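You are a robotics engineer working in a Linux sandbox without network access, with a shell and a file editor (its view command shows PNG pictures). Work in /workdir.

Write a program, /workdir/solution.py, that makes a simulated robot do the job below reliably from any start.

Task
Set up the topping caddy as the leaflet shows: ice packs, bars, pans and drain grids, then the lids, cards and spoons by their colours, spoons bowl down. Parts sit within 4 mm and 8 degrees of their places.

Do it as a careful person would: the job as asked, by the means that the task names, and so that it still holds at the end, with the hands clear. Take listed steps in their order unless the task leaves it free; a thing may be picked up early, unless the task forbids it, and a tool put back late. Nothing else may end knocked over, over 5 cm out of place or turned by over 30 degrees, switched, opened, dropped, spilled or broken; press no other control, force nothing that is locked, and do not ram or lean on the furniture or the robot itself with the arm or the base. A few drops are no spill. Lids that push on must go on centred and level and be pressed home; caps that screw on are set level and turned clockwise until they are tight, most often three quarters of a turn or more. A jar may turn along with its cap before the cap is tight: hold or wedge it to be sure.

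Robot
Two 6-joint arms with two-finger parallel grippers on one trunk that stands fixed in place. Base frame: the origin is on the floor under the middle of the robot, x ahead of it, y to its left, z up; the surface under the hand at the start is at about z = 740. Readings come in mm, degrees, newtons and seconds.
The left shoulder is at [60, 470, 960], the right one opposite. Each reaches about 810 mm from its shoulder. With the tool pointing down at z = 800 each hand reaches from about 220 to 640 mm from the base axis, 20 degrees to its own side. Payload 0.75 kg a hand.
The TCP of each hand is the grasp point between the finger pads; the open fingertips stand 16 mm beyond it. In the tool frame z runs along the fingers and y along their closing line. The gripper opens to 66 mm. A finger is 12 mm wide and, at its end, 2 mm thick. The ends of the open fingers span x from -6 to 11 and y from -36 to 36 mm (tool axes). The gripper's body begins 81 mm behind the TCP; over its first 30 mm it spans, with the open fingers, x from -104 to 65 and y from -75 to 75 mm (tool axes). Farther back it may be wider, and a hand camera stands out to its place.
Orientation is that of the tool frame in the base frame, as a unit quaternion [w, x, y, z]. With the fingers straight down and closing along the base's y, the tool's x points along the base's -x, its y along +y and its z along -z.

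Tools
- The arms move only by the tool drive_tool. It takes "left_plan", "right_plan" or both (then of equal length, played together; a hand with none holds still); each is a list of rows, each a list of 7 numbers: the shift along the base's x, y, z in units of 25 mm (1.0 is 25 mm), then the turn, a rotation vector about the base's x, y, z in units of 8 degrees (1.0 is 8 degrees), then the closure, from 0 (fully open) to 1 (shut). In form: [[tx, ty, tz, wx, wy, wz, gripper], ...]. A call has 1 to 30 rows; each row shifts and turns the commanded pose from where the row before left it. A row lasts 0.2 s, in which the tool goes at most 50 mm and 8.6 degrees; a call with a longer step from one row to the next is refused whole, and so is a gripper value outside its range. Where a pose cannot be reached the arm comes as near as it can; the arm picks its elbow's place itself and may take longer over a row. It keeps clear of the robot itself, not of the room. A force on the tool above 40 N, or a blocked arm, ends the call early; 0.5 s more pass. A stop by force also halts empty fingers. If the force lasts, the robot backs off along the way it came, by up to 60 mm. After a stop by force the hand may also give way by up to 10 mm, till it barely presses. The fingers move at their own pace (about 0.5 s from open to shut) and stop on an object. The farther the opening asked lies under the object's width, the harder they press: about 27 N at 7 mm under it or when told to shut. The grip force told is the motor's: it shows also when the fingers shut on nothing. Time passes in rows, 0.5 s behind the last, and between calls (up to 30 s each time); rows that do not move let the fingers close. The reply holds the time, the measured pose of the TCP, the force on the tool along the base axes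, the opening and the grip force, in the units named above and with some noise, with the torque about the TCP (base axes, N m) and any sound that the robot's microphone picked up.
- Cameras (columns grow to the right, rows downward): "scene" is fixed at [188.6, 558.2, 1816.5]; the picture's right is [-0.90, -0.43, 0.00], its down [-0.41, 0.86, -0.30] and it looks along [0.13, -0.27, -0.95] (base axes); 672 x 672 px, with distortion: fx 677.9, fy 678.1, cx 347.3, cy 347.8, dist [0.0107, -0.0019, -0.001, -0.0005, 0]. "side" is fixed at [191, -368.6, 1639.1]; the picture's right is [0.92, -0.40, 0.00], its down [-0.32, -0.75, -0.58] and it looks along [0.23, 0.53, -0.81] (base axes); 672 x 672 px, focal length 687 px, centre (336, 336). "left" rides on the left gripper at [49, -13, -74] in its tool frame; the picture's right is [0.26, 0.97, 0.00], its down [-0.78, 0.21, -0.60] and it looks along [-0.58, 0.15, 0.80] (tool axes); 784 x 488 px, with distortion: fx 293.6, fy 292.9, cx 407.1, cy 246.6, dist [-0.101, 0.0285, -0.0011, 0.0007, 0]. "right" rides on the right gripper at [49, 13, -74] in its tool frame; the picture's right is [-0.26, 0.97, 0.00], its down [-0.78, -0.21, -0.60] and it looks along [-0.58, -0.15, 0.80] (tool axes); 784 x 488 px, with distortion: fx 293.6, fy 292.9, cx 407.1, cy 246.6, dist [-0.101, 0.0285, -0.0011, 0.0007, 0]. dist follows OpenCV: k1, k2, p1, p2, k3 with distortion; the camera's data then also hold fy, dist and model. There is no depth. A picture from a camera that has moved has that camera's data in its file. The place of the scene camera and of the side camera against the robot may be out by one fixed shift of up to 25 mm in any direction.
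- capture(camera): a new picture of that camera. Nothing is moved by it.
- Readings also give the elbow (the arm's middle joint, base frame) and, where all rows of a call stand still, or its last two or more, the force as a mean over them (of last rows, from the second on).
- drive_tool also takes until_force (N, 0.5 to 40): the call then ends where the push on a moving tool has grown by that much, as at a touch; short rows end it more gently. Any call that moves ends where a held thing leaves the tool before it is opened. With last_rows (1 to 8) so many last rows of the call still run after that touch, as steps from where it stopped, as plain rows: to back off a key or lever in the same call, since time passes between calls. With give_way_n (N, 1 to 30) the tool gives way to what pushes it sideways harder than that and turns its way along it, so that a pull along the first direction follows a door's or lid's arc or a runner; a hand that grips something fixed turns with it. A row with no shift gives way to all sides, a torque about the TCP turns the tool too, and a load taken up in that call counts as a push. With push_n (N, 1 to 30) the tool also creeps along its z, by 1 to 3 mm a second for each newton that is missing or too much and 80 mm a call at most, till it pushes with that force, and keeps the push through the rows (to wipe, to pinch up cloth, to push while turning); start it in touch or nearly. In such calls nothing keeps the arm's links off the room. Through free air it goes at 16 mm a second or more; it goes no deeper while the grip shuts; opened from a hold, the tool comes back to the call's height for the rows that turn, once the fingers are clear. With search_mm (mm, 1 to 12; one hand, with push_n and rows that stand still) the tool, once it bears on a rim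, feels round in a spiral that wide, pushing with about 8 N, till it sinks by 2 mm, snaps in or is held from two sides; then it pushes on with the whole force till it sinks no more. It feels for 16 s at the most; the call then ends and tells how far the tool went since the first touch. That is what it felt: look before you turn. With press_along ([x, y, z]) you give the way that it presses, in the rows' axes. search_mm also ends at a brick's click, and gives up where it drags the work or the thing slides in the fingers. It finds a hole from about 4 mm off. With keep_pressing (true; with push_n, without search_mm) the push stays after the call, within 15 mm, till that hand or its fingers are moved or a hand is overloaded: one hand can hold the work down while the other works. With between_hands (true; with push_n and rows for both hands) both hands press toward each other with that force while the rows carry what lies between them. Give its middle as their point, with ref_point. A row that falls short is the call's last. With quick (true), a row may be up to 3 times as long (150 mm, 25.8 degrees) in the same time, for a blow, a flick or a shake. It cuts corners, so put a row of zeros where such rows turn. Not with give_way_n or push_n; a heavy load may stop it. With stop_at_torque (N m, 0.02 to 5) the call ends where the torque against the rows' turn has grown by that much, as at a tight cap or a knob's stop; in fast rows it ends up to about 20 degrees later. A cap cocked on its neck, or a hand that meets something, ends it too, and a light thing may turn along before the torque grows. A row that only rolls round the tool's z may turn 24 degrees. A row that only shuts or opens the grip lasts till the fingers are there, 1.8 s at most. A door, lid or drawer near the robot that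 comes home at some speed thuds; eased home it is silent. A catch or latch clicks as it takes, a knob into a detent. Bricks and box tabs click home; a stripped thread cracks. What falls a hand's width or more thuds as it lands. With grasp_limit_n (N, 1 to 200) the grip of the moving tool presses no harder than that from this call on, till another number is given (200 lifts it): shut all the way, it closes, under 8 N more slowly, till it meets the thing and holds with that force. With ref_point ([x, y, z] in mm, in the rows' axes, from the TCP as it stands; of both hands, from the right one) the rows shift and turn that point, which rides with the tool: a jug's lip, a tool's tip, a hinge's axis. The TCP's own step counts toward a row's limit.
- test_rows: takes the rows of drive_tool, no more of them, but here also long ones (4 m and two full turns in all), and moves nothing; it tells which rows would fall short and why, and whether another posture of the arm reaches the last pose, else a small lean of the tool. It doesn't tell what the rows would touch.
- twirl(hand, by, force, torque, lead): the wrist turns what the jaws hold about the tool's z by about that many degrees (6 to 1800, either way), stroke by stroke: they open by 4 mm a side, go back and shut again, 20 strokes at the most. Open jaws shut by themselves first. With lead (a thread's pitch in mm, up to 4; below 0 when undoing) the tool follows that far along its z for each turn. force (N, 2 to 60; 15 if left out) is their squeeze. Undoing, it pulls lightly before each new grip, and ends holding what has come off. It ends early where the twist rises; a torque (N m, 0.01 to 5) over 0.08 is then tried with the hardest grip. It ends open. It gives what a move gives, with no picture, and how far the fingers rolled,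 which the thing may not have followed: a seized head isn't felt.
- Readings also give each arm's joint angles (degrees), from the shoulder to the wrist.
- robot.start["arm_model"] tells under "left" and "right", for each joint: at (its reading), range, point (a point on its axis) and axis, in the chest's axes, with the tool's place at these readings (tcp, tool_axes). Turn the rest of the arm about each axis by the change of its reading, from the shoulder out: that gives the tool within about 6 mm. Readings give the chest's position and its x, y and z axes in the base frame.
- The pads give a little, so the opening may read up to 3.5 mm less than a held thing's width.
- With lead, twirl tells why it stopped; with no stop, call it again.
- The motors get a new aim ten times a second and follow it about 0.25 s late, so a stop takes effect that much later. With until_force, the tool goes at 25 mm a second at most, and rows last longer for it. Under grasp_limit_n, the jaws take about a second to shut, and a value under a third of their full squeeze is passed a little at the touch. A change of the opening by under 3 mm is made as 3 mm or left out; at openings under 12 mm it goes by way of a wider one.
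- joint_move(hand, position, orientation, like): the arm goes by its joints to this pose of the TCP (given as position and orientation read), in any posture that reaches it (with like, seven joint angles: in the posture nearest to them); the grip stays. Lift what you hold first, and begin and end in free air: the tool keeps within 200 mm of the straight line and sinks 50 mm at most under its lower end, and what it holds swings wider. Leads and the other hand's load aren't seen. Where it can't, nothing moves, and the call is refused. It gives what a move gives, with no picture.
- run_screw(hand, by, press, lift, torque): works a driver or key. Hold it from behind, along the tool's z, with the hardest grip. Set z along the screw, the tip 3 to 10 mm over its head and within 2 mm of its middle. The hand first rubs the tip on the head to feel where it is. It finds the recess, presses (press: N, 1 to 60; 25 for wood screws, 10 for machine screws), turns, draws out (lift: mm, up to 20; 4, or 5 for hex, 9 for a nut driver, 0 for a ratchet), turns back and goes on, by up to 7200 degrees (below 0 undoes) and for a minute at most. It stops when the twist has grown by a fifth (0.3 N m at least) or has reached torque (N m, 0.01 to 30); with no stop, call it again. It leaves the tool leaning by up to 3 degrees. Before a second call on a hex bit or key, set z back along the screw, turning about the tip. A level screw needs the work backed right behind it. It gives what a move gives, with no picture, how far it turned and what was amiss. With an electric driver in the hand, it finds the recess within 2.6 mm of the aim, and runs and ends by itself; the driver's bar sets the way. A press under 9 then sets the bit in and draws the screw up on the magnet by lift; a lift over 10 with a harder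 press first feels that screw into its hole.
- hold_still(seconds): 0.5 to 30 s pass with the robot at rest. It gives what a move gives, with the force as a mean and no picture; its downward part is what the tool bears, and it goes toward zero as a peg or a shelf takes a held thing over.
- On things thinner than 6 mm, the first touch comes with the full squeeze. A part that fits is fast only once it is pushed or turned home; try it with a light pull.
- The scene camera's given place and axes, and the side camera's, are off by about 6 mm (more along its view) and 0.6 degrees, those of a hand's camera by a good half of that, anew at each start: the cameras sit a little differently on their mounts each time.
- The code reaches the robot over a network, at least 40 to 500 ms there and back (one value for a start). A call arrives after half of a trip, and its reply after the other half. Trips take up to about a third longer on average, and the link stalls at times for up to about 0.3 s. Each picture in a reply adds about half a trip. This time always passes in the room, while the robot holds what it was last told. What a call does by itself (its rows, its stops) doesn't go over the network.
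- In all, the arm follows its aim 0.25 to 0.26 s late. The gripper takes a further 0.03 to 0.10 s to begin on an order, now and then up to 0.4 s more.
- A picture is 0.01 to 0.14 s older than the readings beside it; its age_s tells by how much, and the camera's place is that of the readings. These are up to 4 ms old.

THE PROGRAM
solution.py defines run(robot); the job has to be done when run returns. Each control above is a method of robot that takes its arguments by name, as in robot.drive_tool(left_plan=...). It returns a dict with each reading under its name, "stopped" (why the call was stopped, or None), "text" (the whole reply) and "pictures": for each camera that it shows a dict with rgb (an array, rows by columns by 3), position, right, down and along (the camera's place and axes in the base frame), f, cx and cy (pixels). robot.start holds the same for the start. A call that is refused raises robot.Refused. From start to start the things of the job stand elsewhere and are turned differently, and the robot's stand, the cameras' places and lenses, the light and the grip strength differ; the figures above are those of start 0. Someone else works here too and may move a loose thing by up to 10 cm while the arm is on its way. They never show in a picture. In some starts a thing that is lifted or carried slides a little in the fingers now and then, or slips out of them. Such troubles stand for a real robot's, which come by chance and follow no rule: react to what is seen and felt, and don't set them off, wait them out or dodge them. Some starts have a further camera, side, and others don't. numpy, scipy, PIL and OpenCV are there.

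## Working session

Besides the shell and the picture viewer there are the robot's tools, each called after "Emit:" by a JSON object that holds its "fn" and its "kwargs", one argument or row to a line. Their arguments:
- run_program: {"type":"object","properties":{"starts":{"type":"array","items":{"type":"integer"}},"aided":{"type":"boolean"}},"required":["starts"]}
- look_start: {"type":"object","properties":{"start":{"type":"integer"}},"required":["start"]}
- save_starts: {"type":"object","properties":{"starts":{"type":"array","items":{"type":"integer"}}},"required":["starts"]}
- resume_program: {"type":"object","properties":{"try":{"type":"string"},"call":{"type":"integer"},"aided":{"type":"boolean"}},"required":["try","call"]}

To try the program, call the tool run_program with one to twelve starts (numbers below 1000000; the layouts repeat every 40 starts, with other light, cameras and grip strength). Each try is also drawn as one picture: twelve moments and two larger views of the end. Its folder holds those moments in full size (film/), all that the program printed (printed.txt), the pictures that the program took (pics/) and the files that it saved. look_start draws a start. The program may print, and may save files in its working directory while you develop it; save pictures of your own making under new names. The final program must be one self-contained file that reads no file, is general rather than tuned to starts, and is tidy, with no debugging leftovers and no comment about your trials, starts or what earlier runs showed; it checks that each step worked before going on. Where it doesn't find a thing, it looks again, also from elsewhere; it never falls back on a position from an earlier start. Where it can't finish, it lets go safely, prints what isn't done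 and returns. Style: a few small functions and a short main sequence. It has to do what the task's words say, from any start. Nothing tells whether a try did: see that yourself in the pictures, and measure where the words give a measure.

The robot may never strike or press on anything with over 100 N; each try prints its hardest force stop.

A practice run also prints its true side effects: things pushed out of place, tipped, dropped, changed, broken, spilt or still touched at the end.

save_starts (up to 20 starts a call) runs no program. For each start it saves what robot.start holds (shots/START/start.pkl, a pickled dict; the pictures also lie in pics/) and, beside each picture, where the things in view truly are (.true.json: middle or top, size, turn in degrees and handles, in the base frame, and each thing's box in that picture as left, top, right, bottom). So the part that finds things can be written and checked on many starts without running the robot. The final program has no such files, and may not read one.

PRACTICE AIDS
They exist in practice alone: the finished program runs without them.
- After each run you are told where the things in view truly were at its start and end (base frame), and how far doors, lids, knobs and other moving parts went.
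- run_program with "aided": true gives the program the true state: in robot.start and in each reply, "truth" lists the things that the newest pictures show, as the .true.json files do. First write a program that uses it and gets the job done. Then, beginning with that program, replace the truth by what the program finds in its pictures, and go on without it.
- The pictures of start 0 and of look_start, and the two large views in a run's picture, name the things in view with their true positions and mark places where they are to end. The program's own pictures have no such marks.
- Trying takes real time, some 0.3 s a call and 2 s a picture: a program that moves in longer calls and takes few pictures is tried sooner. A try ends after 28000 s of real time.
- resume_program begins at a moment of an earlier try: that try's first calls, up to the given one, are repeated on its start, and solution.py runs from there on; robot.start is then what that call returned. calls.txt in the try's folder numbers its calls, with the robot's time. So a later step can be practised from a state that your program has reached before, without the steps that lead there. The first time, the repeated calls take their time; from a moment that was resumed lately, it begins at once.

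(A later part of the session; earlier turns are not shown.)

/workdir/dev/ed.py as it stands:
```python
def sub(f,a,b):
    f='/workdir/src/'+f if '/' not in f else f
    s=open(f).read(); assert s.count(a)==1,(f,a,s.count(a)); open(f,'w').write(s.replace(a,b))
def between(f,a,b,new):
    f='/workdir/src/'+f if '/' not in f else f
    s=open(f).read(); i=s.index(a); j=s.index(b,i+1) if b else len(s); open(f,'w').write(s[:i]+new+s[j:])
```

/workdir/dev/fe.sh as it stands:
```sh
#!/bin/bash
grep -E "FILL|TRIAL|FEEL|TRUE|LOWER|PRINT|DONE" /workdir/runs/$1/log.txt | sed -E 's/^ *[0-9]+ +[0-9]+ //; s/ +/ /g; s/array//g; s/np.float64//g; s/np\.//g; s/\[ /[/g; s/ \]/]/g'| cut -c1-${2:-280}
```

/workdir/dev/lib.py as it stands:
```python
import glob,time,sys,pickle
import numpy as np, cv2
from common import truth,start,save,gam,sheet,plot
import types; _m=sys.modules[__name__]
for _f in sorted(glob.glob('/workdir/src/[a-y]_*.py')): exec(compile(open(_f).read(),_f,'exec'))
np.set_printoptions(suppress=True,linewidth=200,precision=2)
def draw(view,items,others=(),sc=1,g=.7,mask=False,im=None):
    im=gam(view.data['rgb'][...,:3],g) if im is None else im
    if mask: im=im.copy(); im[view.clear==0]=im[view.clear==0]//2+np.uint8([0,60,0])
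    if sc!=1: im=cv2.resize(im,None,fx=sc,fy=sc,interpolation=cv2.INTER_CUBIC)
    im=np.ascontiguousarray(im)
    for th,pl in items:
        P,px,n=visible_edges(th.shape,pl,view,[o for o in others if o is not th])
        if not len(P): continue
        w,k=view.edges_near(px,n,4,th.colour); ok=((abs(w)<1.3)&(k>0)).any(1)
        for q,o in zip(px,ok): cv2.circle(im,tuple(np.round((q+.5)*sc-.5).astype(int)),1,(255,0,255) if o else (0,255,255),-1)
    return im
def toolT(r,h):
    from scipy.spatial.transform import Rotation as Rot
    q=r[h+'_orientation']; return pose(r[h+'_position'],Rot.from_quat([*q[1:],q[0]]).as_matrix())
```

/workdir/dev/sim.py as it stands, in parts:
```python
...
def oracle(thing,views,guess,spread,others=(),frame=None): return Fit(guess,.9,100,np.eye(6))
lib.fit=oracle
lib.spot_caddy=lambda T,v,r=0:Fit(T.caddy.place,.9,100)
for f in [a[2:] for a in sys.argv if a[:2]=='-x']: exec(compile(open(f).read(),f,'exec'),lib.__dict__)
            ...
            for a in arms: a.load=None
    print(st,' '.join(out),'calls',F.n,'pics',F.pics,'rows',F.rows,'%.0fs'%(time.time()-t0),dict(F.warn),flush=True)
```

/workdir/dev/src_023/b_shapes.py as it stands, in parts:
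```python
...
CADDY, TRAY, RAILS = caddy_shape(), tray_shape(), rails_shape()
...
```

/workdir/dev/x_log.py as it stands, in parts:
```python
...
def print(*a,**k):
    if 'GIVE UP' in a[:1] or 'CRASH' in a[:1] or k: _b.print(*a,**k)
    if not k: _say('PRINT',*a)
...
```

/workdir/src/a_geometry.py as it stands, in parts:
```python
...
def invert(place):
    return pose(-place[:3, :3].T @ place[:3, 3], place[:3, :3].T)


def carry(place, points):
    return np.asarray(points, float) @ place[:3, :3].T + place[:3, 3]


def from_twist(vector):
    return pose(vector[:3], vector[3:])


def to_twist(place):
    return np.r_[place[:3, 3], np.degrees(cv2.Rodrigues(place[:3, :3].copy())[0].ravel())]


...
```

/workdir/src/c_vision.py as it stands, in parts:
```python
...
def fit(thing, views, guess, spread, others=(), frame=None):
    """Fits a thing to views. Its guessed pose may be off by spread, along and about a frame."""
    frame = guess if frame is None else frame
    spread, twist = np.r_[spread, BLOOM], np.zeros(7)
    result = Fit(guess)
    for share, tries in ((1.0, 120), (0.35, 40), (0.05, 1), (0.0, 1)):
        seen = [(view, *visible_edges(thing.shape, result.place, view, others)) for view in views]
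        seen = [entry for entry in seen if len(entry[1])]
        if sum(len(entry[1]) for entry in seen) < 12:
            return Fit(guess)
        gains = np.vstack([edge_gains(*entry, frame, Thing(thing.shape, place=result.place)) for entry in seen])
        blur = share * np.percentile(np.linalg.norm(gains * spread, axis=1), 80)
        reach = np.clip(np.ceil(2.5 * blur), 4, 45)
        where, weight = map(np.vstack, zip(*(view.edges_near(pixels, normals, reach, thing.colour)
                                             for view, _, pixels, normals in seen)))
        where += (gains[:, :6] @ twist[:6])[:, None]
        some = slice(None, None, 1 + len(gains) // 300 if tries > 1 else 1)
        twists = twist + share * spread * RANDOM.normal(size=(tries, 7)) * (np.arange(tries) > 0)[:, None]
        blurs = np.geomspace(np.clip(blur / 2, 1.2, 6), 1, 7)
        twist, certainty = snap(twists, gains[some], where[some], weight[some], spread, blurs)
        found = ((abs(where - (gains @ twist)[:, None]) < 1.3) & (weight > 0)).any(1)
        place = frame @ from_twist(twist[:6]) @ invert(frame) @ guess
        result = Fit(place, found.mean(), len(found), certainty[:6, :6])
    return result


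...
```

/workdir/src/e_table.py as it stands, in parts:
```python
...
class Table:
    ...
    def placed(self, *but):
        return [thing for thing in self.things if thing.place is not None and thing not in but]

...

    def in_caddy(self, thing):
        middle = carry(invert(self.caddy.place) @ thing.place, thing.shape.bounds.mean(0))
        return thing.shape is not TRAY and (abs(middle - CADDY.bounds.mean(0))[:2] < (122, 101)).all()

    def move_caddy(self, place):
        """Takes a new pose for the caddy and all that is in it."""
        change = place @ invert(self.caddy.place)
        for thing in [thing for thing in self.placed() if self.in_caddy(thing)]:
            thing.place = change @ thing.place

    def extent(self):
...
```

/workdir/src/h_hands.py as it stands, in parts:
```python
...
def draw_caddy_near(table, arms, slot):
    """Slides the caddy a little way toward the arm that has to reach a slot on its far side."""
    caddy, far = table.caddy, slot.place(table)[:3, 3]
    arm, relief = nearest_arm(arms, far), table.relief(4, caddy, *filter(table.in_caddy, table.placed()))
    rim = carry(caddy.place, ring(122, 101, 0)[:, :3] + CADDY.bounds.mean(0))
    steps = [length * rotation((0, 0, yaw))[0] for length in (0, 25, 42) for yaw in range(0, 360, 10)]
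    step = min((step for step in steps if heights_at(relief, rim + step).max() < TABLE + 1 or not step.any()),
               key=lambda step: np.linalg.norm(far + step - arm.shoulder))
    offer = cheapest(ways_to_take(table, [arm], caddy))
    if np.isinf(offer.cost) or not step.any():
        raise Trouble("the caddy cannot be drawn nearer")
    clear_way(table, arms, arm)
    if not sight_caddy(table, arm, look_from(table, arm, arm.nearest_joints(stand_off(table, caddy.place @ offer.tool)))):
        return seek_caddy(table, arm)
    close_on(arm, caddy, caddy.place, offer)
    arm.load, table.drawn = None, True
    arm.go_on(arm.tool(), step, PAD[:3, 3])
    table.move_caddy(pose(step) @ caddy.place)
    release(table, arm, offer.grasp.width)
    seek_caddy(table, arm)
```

```bash
cd /workdir/dev; python - <<'E'
from ed import *
sub('/workdir/dev/sim.py',"    print(st,' '.join(out),'calls',F.n,'pics',F.pics,'rows',F.rows,'%.0fs'%(time.time()-t0),dict(F.warn),flush=True)",
"    print(st,' '.join(out),'calls',F.n,'%.0fs'%(time.time()-t0),str(dict(F.warn))[:330],str(dict(SAID))[:200],flush=True); SAID.clear()")
sub('/workdir/dev/sim.py',"lib.fit=oracle\n","lib.fit=oracle; SAID=collections.Counter(); lib.print=lambda *a:SAID.update([str(a[0])[:40]])\n")
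E
echo "LOOSE=0" > x_strict.py
timeout 300 python sim.py 14 -xx_log.py -xx_strict.py | tail -1; awk '/FILL green spoon/{p=1} p' log.txt | grep -v "fit#" | sed -E 's/^ *[0-9]+ +[0-9]+ //; s/ +/ /g; s/array//g; s/np.float64//g; s/\[ /[/g; s/ \]/]/g; s/ F \[.*//' | cut -c1-160 | sed -n 14,48p
```

```text
14 40 41 37 44 20 22 22 20 39 22 19 18 18 20 20 19 37 XX XX calls 501 77s {'touch bar nudge -5': 2, 'touch green spoon hand_over -20': 1, 'touch green spoon park -5': 1, 'touch green spoon seat/lower -10': 1, 'limit left green spoon [1 2]': 15, 'limit left green spoon [2]': 33, 'touch green spoon seat/lower -15': 1, 'touch green spoon put_down/let_go -25': 2} {}
c608 R creep [592.4 -309.1 794.8] d 30 miss [0.4 0.1 1.4] [-0. -0.1 0.] q [16 57 48 4 76 18] gap 10.0
c609 plan 
c609 -> ('PLAN', 'hand over', 'right', (8.5), ([439.1, -42.2, 838.8, 15.3, -68.6, -63.6]), 'hold', ([0. , -8.4, 17.3, -124.7, -124.7, -5.5]))
c609 hand_over 
c610 L follow [468.6 102.4 939.7] d 439 miss [0. -0.3 -0.5] [0. 0.1 0.] q [-31 30 78 -30 61 -13] gap 66.0
c612 R follow [420. -110. 840.] d 267 miss [0.1 0. 0.] [-0. 0. 0.] q [67 46 91 -76 70 -83] gap 10.0
c613 R follow [420. -40. 840.] d 70 miss [-0. -0.2 -0.] [-0.1 0. -0.] q [70 55 69 -71 75 -95] gap 10.0
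c615 L follow [467.4 17.2 919.6] d 87 miss [-0.1 0. -0.3] [0.1 0.1 -0.] q [-39 41 63 -27 60 -24] gap 66.0
c616 close_on 
c617 L settle [466.1 2.4 900.1] d 24 miss [-0. -0.1 -0.1] [0. 0.1 -0.] q [-41 44 61 -27 58 -24] gap 23.0
c618 L go_on 5 miss [-0. 0. -0.1] [0. 0.1 0.] q [-40.8 44.8 60.4 -27.1 57.8 -24.1]
c619 L go_on 4 miss [-0. 0.1 -0.1] [0. 0.1 0.1] q [-40.9 45.3 60. -27.1 57.6 -24.2]
c620 L go_on 12 miss [-0.1 0.1 -0.1] [0.1 0.2 0.1] q [-41.6 47. 58.7 -27.1 57. -24.7]
c621 L grip 0 gap 0.0 force 0 moved [0. 0. 0. 0. 0. 0.]
c622 R grip 30 gap 30.000000000000004 force 0 moved [-0. 0. -0. 0. 0. 0.]
c623 R follow [358.2 -17.5 863.9] d 70 miss [0. 0.1 1.3] [0.1 -0. -0.] q [77 53 68 -67 82 -96] gap 30.0
c624 plan 
c624 -> ('PLAN', 'seat', 'left', (0.6), ([585.5, 87.7, 785.2, 65.8, -74.4, -74.4]), 'hold', ([0. , 60.7, 8.3, 90.7, -90.7, 52.5]))
c626 R follow [335.7 -518.6 980.] d 515 miss [-0.1 0. -0.3] [0. -0. -0.] q [-10 -13 119 3 70 2] gap 30.0
c626 seat 
c627 L follow [589.6 125.7 829.5] d 192 miss [0.2 0.3 -0.3] [0. 0. 0.] q [-41 58 45 34 65 -43] gap 10.0
c628 lower 
c629 L settle [589.1 172.5 757.] d 86 miss [0.1 0.2 0.1] [0.1 0.1 -0.] q [-41 67 43 46 70 -45] gap 10.0
c631 L go_on 5 miss [-17.3 44. -43.3] [30.4 5.4 -1.5] q [-48.1 74.4 12.3 43.5 93.8 -32.]
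c632 L go_on 3 miss [-20.5 36.7 -11.2] [29.3 4.3 -1.4] q [-48.7 71.6 12.3 43.6 95.1 -31.5]
c633 L go_on 6 miss [-22.3 34.1 -5.7] [29.2 4.2 -1.5] q [-49. 71.6 12.3 43.6 95.1 -31.8]
c634 L go_on 6 miss [-23.3 32.3 -0.3] [29. 4.1 -1.3] q [-49.2 71.6 12.3 43.6 95.1 -32.2]
c635 L go_on 12 miss [-21.9 29. 10.1] [28.3 3.5 -1.] q [-49.3 71.7 12.3 43.6 94.3 -33.1]
c635 -> ('LOWER', 'green spoon', False, (85.1), 'true', None)
c636 L creep [533.1 101.1 946.4] d 80 miss [0.1 -0.3 1.6] [-0. -0.1 -0.1] q [-50 60 21 44 97 -31] gap 10.0
c636 PRINT the green spoon did not go in
c636 plan 
c636 -> ('PLAN', 'seat', None, inf, None, 'hold', None)
c636 PRINT there is no way to bring the green spoon to its place as things stand
c636 set_down 
```

```bash
cd /workdir/dev; python - <<'E'
from ed import *
sub('e_table.py','''        for thing in [thing for thing in self.placed() if self.in_caddy(thing)]:
            thing.place = change @ thing.place
''','''        for thing in self.contents():
            thing.place = change @ thing.place
        self.caddy.place = place
''')
between('e_table.py','    def in_caddy(','    def move_caddy','''    def contents(self):
        """What is in the caddy, or on it."""
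        def is_inside(thing):
            middle = carry(invert(self.caddy.place) @ thing.place, thing.shape.bounds.mean(0))
            return (abs(middle - CADDY.bounds.mean(0))[:2] < (122, 101)).all()
        return [thing for thing in self.placed(self.caddy) if is_inside(thing)]

''')
sub('h_hands.py','*filter(table.in_caddy, table.placed()))','*table.contents())')
sub('c_vision.py','        place = frame @ from_twist(twist[:6]) @ invert(frame) @ guess\n','        place = from_twist(to_twist(frame @ from_twist(twist[:6]) @ invert(frame) @ guess))\n')
E
grep -n in_caddy ../src/*; (timeout 550 python sim.py 4 9 19 31 7 > o1.txt 2>&1 &  timeout 550 python sim.py 14 20 27 8 28 > o2.txt 2>&1; wait); cat o1.txt o2.txt | cut -c1-600
```

```text
4 40 41 37 44 20 20 20 20 39 39 18 18 18 19 20 19 35 35 35 calls 539 64s {'touch blue ice pack pick/look_from -5': 2, 'touch bar nudge -5': 2} {'there is no way to bring the bar to its ': 1}
9 40 41 19 36 20 20 20 21 39 39 18 18 18 19 19 XX 35 35 35 calls 634 106s {'touch red card nudge -5': 30, 'touch red card nudge 0': 10} {'there is no way to bring the red card to': 20}
19 40 41 38 37 21 22 22 21 39 39 18 18 18 30 20 21 35 35 35 calls 552 67s {} {'there is no way to bring the yellow card': 1}
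31 41 41 37 37 20 20 20 20 21 39 18 18 18 19 19 19 36 36 36 calls 517 59s {'touch red spoon hand_over -5': 2} {}
7 40 42 37 37 20 22 22 20 39 39 18 18 18 21 20 19 37 36 35 calls 542 69s {'touch yellow spoon hand_over -20': 1, 'touch yellow spoon park -5': 1} {}
14 40 41 37 44 20 22 22 20 39 22 19 18 18 20 20 19 37 36 35 calls 531 62s {'touch bar nudge -5': 2} {'there is no way to bring the bar to its ': 1}
20 40 42 37 37 20 22 21 21 39 39 18 18 18 30 20 20 35 35 35 calls 549 68s {'touch yellow card seat/lower -5': 1, 'touch yellow card seat/let_go -5': 1} {'there is no way to bring the yellow card': 1}
27 40 41 20 36 20 20 20 21 38 39 18 18 18 19 20 XX 35 35 35 calls 635 107s {'touch red card nudge -5': 31, 'touch red card nudge 0': 8} {'there is no way to bring the red card to': 20}
8 40 41 37 37 20 21 22 39 39 39 18 18 18 20 21 19 37 36 37 calls 561 72s {'touch red spoon seat/let_go -40': 1, 'touch red spoon seat/let_go -30': 1} {}
28 40 42 37 20 21 21 22 39 39 22 19 18 19 19 19 19 36 36 62 calls 552 69s {'touch red spoon hand_over -5': 1, 'touch red spoon hand_over -25': 1, 'touch red spoon park -10': 1} {}
```

```bash
cd /workdir; wc -l src/*.py; ls dev; cat dev/build.py; cat dev/x_guard.py dev/x_lim.py dev/x_strict.py
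```

```text
   76 src/a_geometry.py
  212 src/b_shapes.py
  297 src/c_vision.py
  294 src/d_arm.py
  161 src/e_table.py
  265 src/f_plan.py
  253 src/g_find.py
  236 src/h_hands.py
   82 src/i_job.py
 1876 total
b1.pkl
b2.pkl
bs.py
build.py
cad.pkl
cad2.pkl
cad3.pkl
cal1.py
cal2.py
common.py
d8.py
ds.py
ed.py
ev.py
ev2.py
exp_head.py
fe.sh
fing.pkl
kin.py
lg.sh
lib.py
log.txt
m2.py
m_caddy.py
m_caddy2.py
m_caddy3.py
m_fing.py
m_pan.py
m_parts.py
m_spoon.py
meas.py
mv.py
o1.txt
o2.txt
obs0.pkl
obs13.pkl
obs19.pkl
obs21.pkl
obs3.pkl
obs31.pkl
obs4.pkl
obs7.pkl
ov.py
p4.py
p5.py
parts.pkl
q1.py
q2.py
q3.py
q4.py
q5.py
q6.py
q7.py
sim.py
sm.sh
src_010
src_013
src_014
src_020
src_023
t.py
t2.py
t3.py
t4.py
t5.py
tr.py
worlds.py
x_data.py
x_data2.py
x_feel.py
x_guard.py
x_lim.py
x_log.py
x_probe.py
x_probe2.py
x_probe3.py
x_probe4.py
x_probe5.py
x_probe6.py
x_probe7.py
x_strict.py
zo.py
import glob,sys
s=''.join(open(f).read() for f in sorted(glob.glob('/workdir/src/[a-y]_*.py')))
for f in sys.argv[1:]: s+='\n\n'+open('/workdir/dev/'+f).read()
open('/workdir/solution.py','w').write(s); print(len(s.splitlines()),'lines')
import signal as _signal, faulthandler as _fh, time as _time, sys as _sys
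cv2.setNumThreads(1)
class _Guard:
    """watchdog: ends the try if it computes too long between calls or runs too long"""
    def __init__(s,robot,total):
        s._r=robot; s._end=_time.time()+total; s.Refused=robot.Refused; s.start=robot.start; s.n=0; s.busy=0.0
        def boom(*a): raise KeyboardInterrupt('watchdog')
        try: _signal.signal(_signal.SIGALRM,boom); s._sig=True
        except ValueError: s._sig=False
        s._arm()
    def _arm(s):
        if s._sig: _signal.alarm(240)
        _fh.dump_traceback_later(300,exit=True,file=_sys.__stderr__)
    def off(s):
        if s._sig: _signal.alarm(0)
        _fh.cancel_dump_traceback_later()
    def __getattr__(s,name):
        f=getattr(s._r,name)
        def call(**k):
            if _time.time()>s._end: raise KeyboardInterrupt('total time')
            s._arm(); s.n+=1; t=_time.time(); r=f(**k); s.busy+=_time.time()-t; s._arm(); return r
        return call
_inner=run
def run(robot):
    g=_Guard(robot,globals().get('LIMIT',2400)); t=_time.time()
    try: _inner(g)
    except KeyboardInterrupt:
        import traceback; traceback.print_exc(file=_sys.stdout)
    finally:
        g.off(); print('calls',g.n,'real %.0f s, in robot %.0f s, cpu %.0f s'%(_time.time()-t,g.busy,_time.process_time()),'alarm',g._sig)
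LIMIT=2200
LOOSE=0
```

```bash
cd /workdir; cat src/i_job.py
```

```text
# ---------------------------------------------------------------- the job

def is_filled(table, slot, slack=0.0):
    """Whether a slot's thing sits in it. A pan must sit truer, as its lid will follow it."""
    if slot.thing is None or slot.thing.place is None:
        return False
    error, points = slot.error(table), corners(slot.shape.bounds)
    aside = np.linalg.norm((middle_of(slot.thing)[:3, 3] - carry(slot.place(table), points.mean(0)))[:2])
    high = carry(slot.thing.place, points)[:, 2].max() - carry(slot.place(table), points)[:, 2].max()
    return aside < min((1.9 if slot.shape is PAN else 3.1) + slack, 3.9) and abs(high) < 4 and np.linalg.norm(error[3:]) < 7.5


def choose_thing(table, slot, slots):
    """The like part, not yet used, that lies nearest to the caddy."""
    used = [other.thing for other in slots]
    spare = [thing for thing in table.of_kind(slot.shape, slot.colour) if thing not in used]
    return min(spare, key=lambda thing: np.inf if thing.place is None else
               np.linalg.norm(thing.place[:3, 3] - table.caddy.place[:3, 3]))


def make_way(table, arms, slot, holder):
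    """Does something about a thing that no plan brings to its slot."""
    print(f"there is no way to bring the {slot.thing} to its place as things stand")
    if not ways_to_seat(table, slot, grips(arms, slot.shape)) and not table.drawn and not holder:
        draw_caddy_near(table, arms, slot)
    elif holder:
        set_down(table, holder)
    else:
        nudge(table, arms, slot.thing)


def advance(table, arms, slot):
    """Takes the next step toward filling a slot."""
    thing, holder = slot.thing, next((arm for arm in arms if arm.load), None)
    if holder:
        offer = plan(table, arms, slot, [Offer(0, holder, Grasp(invert(holder.load.place), holder.load.width))])
    elif thing.place is not None:
        offer = plan(table, arms, slot, ways_to_take(table, arms, thing))
    else:
        return seek(table, arms, thing)
    if np.isinf(offer.cost):
        return make_way(table, arms, slot, holder)
    clear_way(table, arms, offer.arm)
    if not holder:
        pick(table, thing, offer)
    elif offer.step == "seat":
        seat(table, slot, offer)
    elif offer.step == "hand over":
        hand_over(table, offer)
    else:
        put_down(table, offer)


def fill(table, arms, slot):
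    for attempt in range(20):
        try:
            advance(table, arms, slot)
        except Trouble as trouble:
            print(trouble)
            slot.thing.setbacks += 1
        if is_filled(table, slot, 0.1 * attempt):
            return
    raise Trouble(f"the {slot.thing} is not in its place")


def run(robot):
    table, arms, steps = Table(), [Arm(robot, "left"), Arm(robot, "right")], all_slots()
    slots = [slot for step in steps for slot in step]
    try:
        for arm in arms:
            park(table, arm)
            find_mount(arm)
        survey(table, arms)
        for slot in slots:
            slot.thing = choose_thing(table, slot, slots)
            fill(table, arms, slot)
    except Trouble as trouble:
        print(trouble)
    for arm in arms:
        park(table, arm)
```

```bash
cd /workdir; cat src/h_hands.py
```

```text
# ---------------------------------------------------------------- handling things

ASIDE = np.array([(0, 0), (0, 0), (0, 1.8), (0, -1.8), (1.3, 0), (-1.3, 0), (0, 3.2), (0, -3.2)])


def fit_load(arm, views, others):
    """How the load sits in the fingers: about as before, unless the views clearly say otherwise."""
    def fit_about(guess, spread):
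        return fit(load, [view.seen_from(arm.mount) for view in views], guess, spread, others, PAD)

    load, others = arm.load, [replace(other, place=invert(arm.tool()) @ other.place) for other in others]
    near = fit_about(load.taken, (1.2, 0.4, 0.7, 0.8, 2.5, 0.8))
    fits = [fit_about(load.place, (4, 0.6, 4, 1.5, 12, 1.5))]
    if max(near.support, fits[0].support) < (0.8 if load.colour else SEEN):
        fits += [fit_about(PAD @ turned(y=turn) @ invert(PAD) @ load.place, (8, 1.5, 6, 3, 8, 3)) for turn in range(-60, 61, 15)]
    far = max(fits, key=lambda found: found.evidence)
    has_slid = far.support > SEEN and far.evidence > near.evidence + (0.04 if load.colour else 0.08) * near.count
    return far if has_slid else near, has_slid


def sight_load(arm, view, step=None, others=()):
    """Corrects how the load sits in the fingers; tells whether it is seen there.

    In doubt the hand takes a step, if it may, and so sees the load against another background.
    """
    found, has_slid = fit_load(arm, [view], others)
    if step is not None and (found.support < SURE or has_slid and not arm.load.colour):
        arm.slide(pose(step) @ arm.tool())
        found, has_slid = fit_load(arm, [view, arm.look()], others)
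    if found.support > 0.5:
        arm.load.place = found.place
    if has_slid:
        arm.load.taken = found.place
    return found.support > 0.5


def stand_off(table, tool):
    """A pose behind a grasp where the open hand is clear and can look."""
    relief, points = table.relief(), hand_points(FULL_GAP)
    for distance in (55, 75, 95, 120):
        if clearance(relief, backed(tool, distance), points) > 10:
            break
    return backed(tool, distance)


def close_on(arm, thing, place, offer):
    """Brings the fingers round a thing, and shuts them."""
    tool, pads = place @ offer.tool, PAD[:3, 3]
    arm.settle(backed(tool, 12), pads, tool[:3, 2], first=offer.grasp.opening)
    arm.go_on(backed(tool, 12), 12 * tool[:3, 2], pads)
    if arm.miss(tool, pads) @ tool[:3, 2] > 1.2:
        arm.go_on(tool, np.zeros(3), pads, 0.8)
    if np.linalg.norm(arm.miss(tool, pads)) > 3.5:
        arm.slide(backed(tool, 40))
        raise Trouble(f"the fingers met something at the {thing}")
    taken = invert(offer.grasp.held @ from_twist(offset(tool, arm.tool()) * (1, 0, 1, 0, 1, 0)))
    arm.grip(0)
    arm.load = Load(thing.shape, thing.colour, taken, thing=thing, taken=taken, width=offer.grasp.width)


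def release(table, arm, width):
    """Opens the fingers and backs away."""
    tool = arm.tool()
    arm.grip(min(width + 11, FULL_GAP))
    arm.creep(backed(tool, 20), 8)
    arm.slide(stand_off(table, tool), then=FULL_GAP)


def let_go(table, arm):
    load, arm.load = arm.load, None
    load.thing.place = arm.tool() @ load.place
    release(table, arm, load.width)


def pick(table, thing, offer):
    """Looks at a thing from two sides and lifts it, unless it lies otherwise than was planned for."""
    arm, before = offer.arm, thing.place
    behind = arm.nearest_joints(stand_off(table, thing.place @ offer.tool))
    aside = best_viewpoint(table, arm, [thing], [arm.tool(behind) @ arm.mount])
    views = [look_from(table, arm, joints) for joints in (aside, behind)]
    measure(table, arm, [thing], views)
    found = fit(thing, views[1:], thing.place, (0.6, 0.6, 0.3, 0.3, 0.3, 0.5), table.placed(thing), middle_of(thing))
    if found.support < 0.4:
        raise Trouble(f"the {thing} is not seen from close by")
    if abs(offset(before, found.place)).max() > 5:
        return
    if np.linalg.norm(offset(arm.tool(behind), arm.tool())) > 12:
        travel(table, arm, behind)
    close_on(arm, thing, found.place, offer)
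    thing.place, tool = None, arm.tool()
    arm.creep(raised(tool, 30), 12)
    if not sight_load(arm, arm.look(), 30 * UP):
        arm.creep(tool)
        let_go(table, arm)
        raise Trouble(f"the {thing} did not come along")


def tool_over(arm, goal, height):
    """The tool's pose with its load some way up from a goal."""
    return pose(goal.way * height) @ goal.place @ invert(arm.load.place)


def height_over(arm, goal):
    """By how much the load's highest corner is still short of a goal."""
    points = corners(arm.load.shape.bounds)
    return ((carry(arm.tool() @ arm.load.place, points) - carry(goal.place, points)) @ goal.way).max()


def hover(table, arm, goal):
    """Carries the load to above its goal and looks at it."""
    before = arm.load.place
    view = look_from(table, arm, arm.nearest_joints(tool_over(arm, goal, goal.depth + HOVER)))
    sight_load(arm, view, 30 * UP)
    if abs(offset(before, arm.load.place)).max() > 8:
        raise Trouble(f"the {arm.load} has slid in the fingers")
    return view


def lower(table, arm, goal, wiggle=0.0):
    """Lowers the load to its goal, wiggling it past the rim; tells whether it got there."""
    foot, home = carry(arm.load.place, arm.load.shape.bounds.mean(0)), tool_over(arm, goal, 0)
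    heights = [goal.depth + 2, goal.depth - 3.5, *np.arange(goal.depth - 9, 4, -12), -1.5]
    arm.settle(pose(goal.way * heights[0]) @ home, foot, -goal.way)
    for before, height in itertools.pairwise(heights):
        arm.go_on(pose(goal.way * before) @ home, goal.way * (height - before), foot, wiggle=wiggle * (before > goal.depth))
        if arm.miss(home, foot) @ -goal.way > max(height, 0) + 4.5:
            return False
    if arm.load.colour:    # a grey load does not stand out enough in there
        sight_load(arm, arm.look(), others=table.placed())
    return height_over(arm, goal) < max(goal.depth / 3, 3.5)


def put_down(table, offer):
    hover(table, offer.arm, offer.goal)
    lower(table, offer.arm, offer.goal)
    let_go(table, offer.arm)


def seat(table, slot, offer):
    """Puts the load into its slot; where it has caught before, a little to one side."""
    arm, before = offer.arm, table.caddy.place
    if not sight_caddy(table, arm, hover(table, arm, offer.goal)):
        seek_caddy(table, arm)
        if abs(offset(before, table.caddy.place)).max() > 5:
            raise Trouble("the caddy has been moved")
        table.move_caddy(before)
        hover(table, arm, offer.goal)
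    goal = min(slot.goals(table), key=lambda goal: np.linalg.norm(offset(goal.place, offer.goal.place)))
    aside = table.caddy.place[:3, :2] @ ASIDE[arm.load.catches % len(ASIDE)]
    wiggle = 2.5 if slot.shape in (BAR, LID, CARD) or slot.thing.setbacks else 0
    if not lower(table, arm, replace(goal, place=pose(aside) @ goal.place), wiggle):
        arm.load.catches += 1
        arm.creep(raised(arm.tool(), goal.depth + 20), 10)
        raise Trouble(f"the {slot.thing} did not go in")
    let_go(table, arm)
    slot.thing.place = goal.place
    inspect(table, arm, [slot.pan.thing, slot.thing] if slot.shape is GRID else [slot.thing])


def hand_over(table, offer):
    """Passes the load to the other hand in the air."""
    giver, taking, load = offer.arm, offer.taker, offer.arm.load
    taker, tool = taking.arm, offer.goal.place @ invert(load.place)
    apart = 70 * unit(giver.shoulder - taker.shoulder)
    waiting = pose(-apart) @ backed(offer.goal.place @ taking.tool, 70)
    travel(table, taker, taker.nearest_joints(waiting), first=FULL_GAP)
    travel(table, giver, giver.nearest_joints(pose(apart) @ tool))
    giver.slide(tool)
    sight_load(giver, giver.look())
    place = giver.tool() @ load.place
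    taker.slide(backed(place @ taking.tool, 45))
    found = fit(load, [taker.look()], place, (2, 2, 2, 1.5, 1.5, 1.5), frame=place @ taking.tool @ PAD)
    close_on(taker, load.thing, found.place if found.support > 0.4 else place, taking)
    giver.load = None
    giver.grip(min(load.width + 18, FULL_GAP))
    giver.slide(backed(tool, 70))
    if not sight_load(taker, taker.look(), apart / -3):
        raise Trouble(f"the {taker.lose()} was lost between the hands")


def set_down(table, arm):
    """Leaves the load on a free spot, however it is turned."""
    places, tool = resting_places(table, arm.load.thing), arm.tool()
    points = carry(tool @ arm.load.place, corners(arm.load.shape.bounds))
    tools = np.array([pose(place[:3, 3] - (*points.mean(0)[:2], points[:, 2].min())) @ tool for place in places])
    costs = tool_costs(table.relief(), arm, tools, FULL_GAP, 20) + np.linalg.norm((tools - tool)[:, :3, 3], axis=1) / 100
    if np.isinf(costs.min()):
        raise Trouble(f"there is nowhere to leave the {arm.load}")
    put_down(table, Offer(0, arm, goal=Goal(tools[costs.argmin()] @ arm.load.place)))


def nudge(table, arms, thing):
    """Draws a thing that the fingers cannot get round into the open, with their tips on it."""
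    relief, middle = table.relief(12, thing), middle_of(thing)[:3, 3]
    points, front = carry(thing.place, outline_points(corners(thing.shape.bounds), 10)), table.extent()[0, 0]
    step = min((25 * rotation((0, 0, yaw))[0] for yaw in range(0, 360, 30)),
               key=lambda step: (heights_at(relief, points + step) + np.maximum(front - (points + step)[:, 0], 0)).mean())
    arm, above = nearest_arm(arms, middle), middle + np.arange(60, -30, -1)[:, None] * UP
    spot = above[np.argmax(hidden(carry(invert(thing.place), above), carry(invert(thing.place), above[0]), thing.shape.blocks, 0))]
    tools = pose(spot) @ turned(z=arm.bearing(spot)) @ ATTITUDES @ pose((-PAD[0, 3], 0, -TIP))
    costs = tool_costs(table.relief(0, thing), arm, tools, 0, 20) + 8 * (1 + tools[:, 2, 2])
    if np.isinf(costs.min()):
        raise Trouble(f"no hand gets at the {thing}")
    tool = tools[costs.argmin()]
    clear_way(table, arms, arm)
    travel(table, arm, arm.nearest_joints(raised(tool, 30)), then=1)
    arm.settle(raised(tool, 6), PAD[:3, 3], -UP)
    arm.go_on(raised(tool, 6), -9 * UP, PAD[:3, 3])
    arm.go_on(raised(tool, -3), step, PAD[:3, 3], 0)
    arm.slide(raised(arm.tool(), 50), then=FULL_GAP)
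    thing.place = pose(step) @ thing.place
    measure(table, arm, [thing], [arm.look()])


def draw_caddy_near(table, arms, slot):
    """Slides the caddy a little way toward the arm that has to reach a slot on its far side."""
    caddy, far = table.caddy, slot.place(table)[:3, 3]
    arm, relief = nearest_arm(arms, far), table.relief(4, caddy, *table.contents())
    rim = carry(caddy.place, ring(122, 101, 0)[:, :3] + CADDY.bounds.mean(0))
    steps = [length * rotation((0, 0, yaw))[0] for length in (0, 25, 42) for yaw in range(0, 360, 10)]
    step = min((step for step in steps if heights_at(relief, rim + step).max() < TABLE + 1 or not step.any()),
               key=lambda step: np.linalg.norm(far + step - arm.shoulder))
    offer = cheapest(ways_to_take(table, [arm], caddy))
    if np.isinf(offer.cost) or not step.any():
        raise Trouble("the caddy cannot be drawn nearer")
    clear_way(table, arms, arm)
    if not sight_caddy(table, arm, look_from(table, arm, arm.nearest_joints(stand_off(table, caddy.place @ offer.tool)))):
        return seek_caddy(table, arm)
    close_on(arm, caddy, caddy.place, offer)
    arm.load, table.drawn = None, True
    arm.go_on(arm.tool(), step, PAD[:3, 3])
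    table.move_caddy(pose(step) @ caddy.place)
    release(table, arm, offer.grasp.width)
    seek_caddy(table, arm)
```

```bash
cd /workdir; cat src/f_plan.py
```

```text
# ---------------------------------------------------------------- grasps and places

@dataclass(eq=False)
class Grasp:
    held: np.ndarray            # the tool in the thing's axes once the jaws have squared it up
    width: float
    cost: float = 0.0
    tools: np.ndarray = None    # the tool, more or less askew, as the fingers shut
    skews: np.ndarray = None    # what each of these costs

    @property
    def opening(self):
        return min(self.width + 11, FULL_GAP)


def grasps(pinches, width, shifts=(0,), most_lean=40, rolls=(0,), twists=(0,), cost=0):
    """Ways to pinch a thing. A pinch has z along the fingers and y along their closing line.

    Shifts go toward the camera's side, so that it sees the thing's end; the first is the best.
    """
    skews = list(itertools.product(rolls, twists))
    turns = np.array([turned(z=twist) @ turned(x=roll) for roll, twist in skews])
    found, costs = [], (np.array(skews) ** 2).sum(1) / 50
    for pinch, flip, shift, lean in itertools.product(pinches, (0, 180), shifts, range(-most_lean, most_lean + 1, 5)):
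        middle, tip = pinch @ turned(z=flip) @ pose((shift, 0, 0)), turned(y=lean) @ invert(PAD)
        price = cost + (lean / 25) ** 2 + abs(shift - shifts[0]) / 15
        found.append(Grasp(middle @ tip, width, price, middle @ turns @ tip, costs))
    return found


def across_x(*point, swing=0):
    return pose(point, (0, 0, 90)) @ DOWN @ turned(y=swing)


def across_y(*point, swing=0):
    return pose(point) @ DOWN @ turned(y=swing)


SOME, BOTH = (0, -6, 6, -12, 12), (-1, 1)
SPOON_END = pose((0, 50, 5), (90, 0, 0))
GRASPS = {    # those with a cost are for things that have fallen over
    ICE: grasps([across_x(0, 0, 12)], 50, (6, -12, 22, -30, 34), 45, SOME, (0, -10, 10, -20, 20))
    + grasps([pose((s * 15, 0, 10), (0, s * 90, 0)) @ across_x(0, 0, 0) for s in BOTH], 20, cost=3),
    BAR: grasps([across_x(0, 0, 8.5)], 12, (18, 5, 30, 42, 54), 40, SOME),
    PAN: grasps([across_y(0, s * 56.15, 47.3) for s in BOTH], 2.7, (0,), 45, SOME)
    + grasps([across_x(s * 33.65, 0, 47.3) for s in BOTH], 2.7, (0, -25, 25), 55, cost=2)
    + grasps([across_x(0, 0, 14, swing=180)], 59, cost=3),
    GRID: grasps([across_y(0, 0, 19)], 5, (0,), 50, SOME, (0, -10, 10))
    + grasps([across_x(0, 0, 4.5, swing=swing) for swing in (0, 180)], 49, (0, -25, 25), cost=3),
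    LID: grasps([across_x(0, 0, 21)], 12, (11, 0, -11), 50, SOME)
    + grasps([across_y(0, 0, 21)], 40, most_lean=50, cost=3)
    + grasps([across_x(0, 0, 1.5, swing=180)], 62, (0, -25, 25), 15, cost=3),
    CARD: grasps([across_y(0, 0, 30)], 3, (0, -15, 15), 55, (*SOME, -18, 18))
    + grasps([across_x(0, 0, 14, swing=s * 90) @ pose((0, 0, -4)) for s in BOTH], 50, most_lean=0, cost=3),
    SPOON: grasps([across_x(0, -5, 6.5), across_x(0, -5, 3, swing=180)], 12, (0, -15, 15), 35, SOME)
    + grasps([SPOON_END], 5, most_lean=65, cost=0.2) + grasps([SPOON_END @ turned(z=90)], 12, most_lean=65)}
CADDY_GRASPS = grasps([across_x(lane, 79, 65) for lane in LANES.values()], 35, most_lean=0, rolls=SOME)


@dataclass(eq=False)
class Goal:
    """Where a thing is let go of. It gets there down a way of some depth."""
    place: np.ndarray
    depth: float = 5.0
    way: np.ndarray = field(default_factory=UP.copy)
    cost: float = 0.0


HOVER = 22    # how far above the way in a load is looked at
CARD_LEANS = {0: 0, 6: 0, -6: 0, 12: 8, -12: 8, 17: 10, -17: 10}    # and how far up it then stays


@dataclass(eq=False)
class Slot:
    """A place in the caddy, and the thing that has been chosen for it."""
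    shape: Shape
    lane: float
    seat: np.ndarray
    depth: float
    colour: str = None
    pan: "Slot" = None      # the slot of the pan that it goes in or on
    thing: Thing = None

    def place(self, table):
        return table.caddy.place @ pose((self.lane, 0, 0)) @ self.seat

    def error(self, table):
        """How far the middle of the thing is from its place, and how it is turned."""
        middle, place = pose(self.shape.bounds.mean(0)), self.place(table)
        return min((offset(place @ middle, self.thing.place @ turned(z=turn) @ middle) for turn in self.shape.turns),
                   key=lambda error: abs(error[5]))

    def goals(self, table):
        """The ways in. A lid or a grid follows its pan, and a card may go in leaning."""
        place = self.place(table)
        if self.pan and self.pan.thing and self.pan.thing.place is not None:
            place = place @ from_twist(self.pan.error(table) * (1, 1, 0, 0, 0, 1) * (1 if self.shape is LID else 0.6))
        leans = CARD_LEANS if self.shape is CARD else {0: 0}
        places = [(place @ turned(z=turn) @ pose((0, 0, 8 + high / 2), (lean, 0, 0)) @ pose((0, 0, high / 2 - 8)), lean, high)
                  for turn in self.shape.turns for lean, high in leans.items()]
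        return [Goal(place, self.depth - high, place[:3, 2] if lean else UP, abs(lean) / 4) for place, lean, high in places]


def all_slots():
    """The leaflet's steps, in their order."""
    upright = pose((0, 74.1, 74.5), (90, 0, 0)) @ pose((0, 0, -4.5))
    pans = [Slot(PAN, lane, pose((0, 0, 34)), 36) for lane in LANES.values()]
    return [[Slot(ICE, lane, pose((0, 0, 12)), 58, "blue") for lane in (-50, 50)],
            [Slot(BAR, lane, pose((0, 0, 58)), 12) for lane in (-38, 38)],
            pans,
            [Slot(GRID, pan.lane, pose((0, 0, 37)), 36, None, pan) for pan in pans],
            [Slot(LID, pan.lane, pose((0, 0, 76)), 8, colour, pan) for colour, pan in zip(LANES, pans)],
            [Slot(CARD, lane, pose((0, -96.1, 12)), 14, colour) for colour, lane in LANES.items()],
            [Slot(SPOON, lane, upright, 58, colour) for colour, lane in LANES.items()]]


def resting_places(table, thing):
    """Poses where a thing would lie level and firm, clear of all that stands higher."""
    relief, half = table.relief(0, thing), thing.shape.bounds[1, :2]
    highest, firm = cv2.dilate(relief, np.ones((9, 9), np.uint8)), cv2.erode(relief, np.ones((4, 4), np.uint8))
    floor = level_grid(np.c_[-half, half + 1], 0, 3).reshape(-1, 3)
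    angles = np.radians(np.arange(0, 360, 45))
    sides = (floor[:, :2] / half) @ [np.cos(angles), np.sin(angles)] > 0.45
    middles, area, places = level_grid(table.extent(), 0, 10).reshape(-1, 3), table.extent(), []
    for yaw in range(0, 180, 15):
        points = middles[:, None] + carry(turned(z=yaw), floor)
        top = heights_at(highest, points).max(1)
        rests = ((heights_at(firm, points) > top[:, None] - 1.2) @ sides).all(1) & (points[..., 0] > area[0, 0]).all(1)
        places += [pose((x, y, z), (0, 0, yaw + turn)) for (x, y, _), z in zip(middles[rests], top[rests])
                   for turn in (0, 180) if z < TABLE + 90 and (x < area[0, 1] - 60)]
    return np.array(places).reshape(-1, 4, 4)


# ---------------------------------------------------------------- planning

@dataclass(eq=False)
class Offer:
    """An arm with a grasp, what it costs so far, and where it is to be used."""
    cost: float
    arm: Arm = None
    grasp: Grasp = None
    tool: np.ndarray = None     # the tool in the thing's axes as the fingers shut
    goal: Goal = None
    step: str = "seat"          # what is done at the goal
    taker: "Offer" = None


def cheapest(offers):
    return min(offers, key=lambda offer: offer.cost, default=Offer(np.inf))


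def possible(offers):
    return sorted((offer for offer in offers if np.isfinite(offer.cost)), key=lambda offer: offer.cost)


def tool_costs(relief, arm, tools, opening, lift):
    """What tool poses cost an arm that must also rise by lift and back away from them."""
    costs = strain(arm.joints_for(np.array([tools, raised(tools, lift), backed(tools, 55)]))).max(0)
    reached = np.isfinite(costs)
    if reached.any():
        room = clearance(relief, tools[reached], hand_points(opening))
        costs[reached] += np.where(room < -1.5, np.inf, 2.5 * np.exp(-np.maximum(room, -2) / 2.5))
    return costs


def ways_to_take(table, arms, thing):
    """The grasps that reach a thing. After setbacks, others than the best get their turn."""
    relief, offers = table.relief(0, thing), []
    for arm, grasp in itertools.product(arms, GRASPS.get(thing.shape, CADDY_GRASPS)):
        costs = tool_costs(relief, arm, thing.place @ grasp.tools, grasp.opening, 20) + grasp.skews
        whim = RANDOM.uniform(0, thing.setbacks)
        offers.append(Offer(costs.min() + grasp.cost + whim, arm, grasp, grasp.tools[costs.argmin()]))
    return possible(offers)


def grips(arms, shape):
    """All the ways to hold a kind of thing."""
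    return possible(Offer(grasp.cost, arm, grasp, grasp.held) for arm in arms for grasp in GRASPS[shape])


def ways_to_seat(table, slot, offers):
    goals, relief, seated = slot.goals(table), table.relief(0, slot.thing), []
    places, prices = np.array([goal.place for goal in goals]), [goal.cost for goal in goals]
    rim = carry(table.caddy.place, CADDY.marks[::4, :3])
    for offer in offers:
        tools = places @ offer.grasp.held
        costs = tool_costs(relief, offer.arm, tools, offer.grasp.opening, slot.depth + 10) + prices
        for reached in np.flatnonzero(np.isfinite(costs)):
            costs[reached] += 2.5 * np.exp(-offer.arm.sees(raised(tools[reached], slot.depth + HOVER), rim).mean() / 0.08)
        seated.append(replace(offer, cost=offer.cost + costs.min(), goal=goals[costs.argmin()]))
    return possible(seated)


def relay(table, thing, givers, takers):
    """The best way to put a thing down where a hand that can seat it may take it."""
    if thing.shape in (CARD, SPOON) or not takers:
        return Offer(np.inf)
    places, relief = resting_places(table, thing), table.relief(0, thing)
    near = [np.min([np.linalg.norm(places[:, :2, 3] - offer.arm.shoulder[:2], axis=1) for offer in offers], 0)
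            for offers in (givers, takers)]
    places = places[np.maximum(*near) < 720]
    places = places[RANDOM.permutation(len(places))[:500]]
    if not len(places):
        return Offer(np.inf)
    give, take = (np.array([offer.cost + tool_costs(relief, offer.arm, places @ offer.grasp.held, offer.grasp.opening, 20)
                            for offer in offers[:150]]) for offers in (givers, takers))
    costs = 3 + give.min(0) + take.min(0) + 0.7 * (places[:, 2, 3] > TRAY_FLOOR + 2)
    best = costs.argmin()
    return replace(givers[give[:, best].argmin()], cost=costs[best], goal=Goal(places[best]), step="put down")


def hands_apart(first, second):
    """How near two grippers come to each other on one thing."""
    a, b = (carry(grasp.held, hand_points(grasp.opening)) for grasp in (first, second))
    return cdist(a, b).min()


@functools.cache
def held_out(arm):
    """Tool poses between the two arms that are easy for one of them, and their costs."""
    turns = np.array([turned(z=yaw) @ turned(y=-lean) @ turned(z=spin) @ DOWN
                      for yaw in range(0, 360, 20) for lean in range(10, 111, 20) for spin in range(0, 360, 20)])
    tools = np.vstack([pose((x, y, TABLE + z)) @ turns for x in (350, 420, 490) for y in (-130, -40, 50) for z in (100, 150, 210)])
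    costs = strain(arm.joints_for(np.array([tools, backed(tools, 70)]))).max(0) + (tools[:, 2, 3] - TABLE) / 100
    return tools[costs < 4], costs[costs < 4]


def meeting(relief, thing, giver, taker):
    """Where one hand can best hold out a thing for the other."""
    tools, costs = held_out(giver.arm)
    places = tools @ invert(giver.grasp.held)
    tools = places @ taker.grasp.held
    costs = costs + strain(taker.arm.joints_for(np.array([tools, backed(tools, 70)]))).max(0)
    order = np.argsort(costs)[:300]
    points = np.vstack([outline_points(corners(thing.shape.bounds), 25),
                        *(carry(offer.grasp.held, hand_points(FULL_GAP))[::2] for offer in (giver, taker))])
    costs = np.where(clearance(relief, places[order], points) > 25, costs[order], np.inf)
    return replace(giver, cost=costs.min(), goal=Goal(places[order[costs.argmin()]]), step="hand over", taker=taker)


def passing(table, thing, givers, takers):
    """The best way to pass a thing from one hand to the other in the air."""
    relief, offers = table.relief(15, thing), []
    pairs = [(giver, taker) for giver in givers[:40] for taker in takers[:150] if giver.arm is not taker.arm]
    for giver, taker in sorted(pairs, key=lambda pair: pair[0].cost + pair[1].cost)[:1500]:
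        cost, apart = 4 + giver.cost + taker.cost, hands_apart(giver.grasp, taker.grasp)
        if len(offers) == 80 or cost + 2.5 > cheapest(offers).cost:
            break
        if apart > 12:
            offers.append(meeting(relief, thing, giver, taker))
            offers[-1].cost += cost + 40 / apart
    return cheapest(offers)


def plan(table, arms, slot, givers):
    """The best next step toward its slot for a thing that a hand holds, or may take."""
    best = cheapest(ways_to_seat(table, slot, givers))
    if best.cost > 6 and givers:
        takers = ways_to_seat(table, slot, grips(arms, slot.shape))
        best = cheapest([best, relay(table, slot.thing, givers, takers), passing(table, slot.thing, givers, takers)])
        if takers and np.isinf(best.cost):    # it may go on from the other hand
            best = passing(table, slot.thing, givers, grips(arms, slot.shape))
    return best
```

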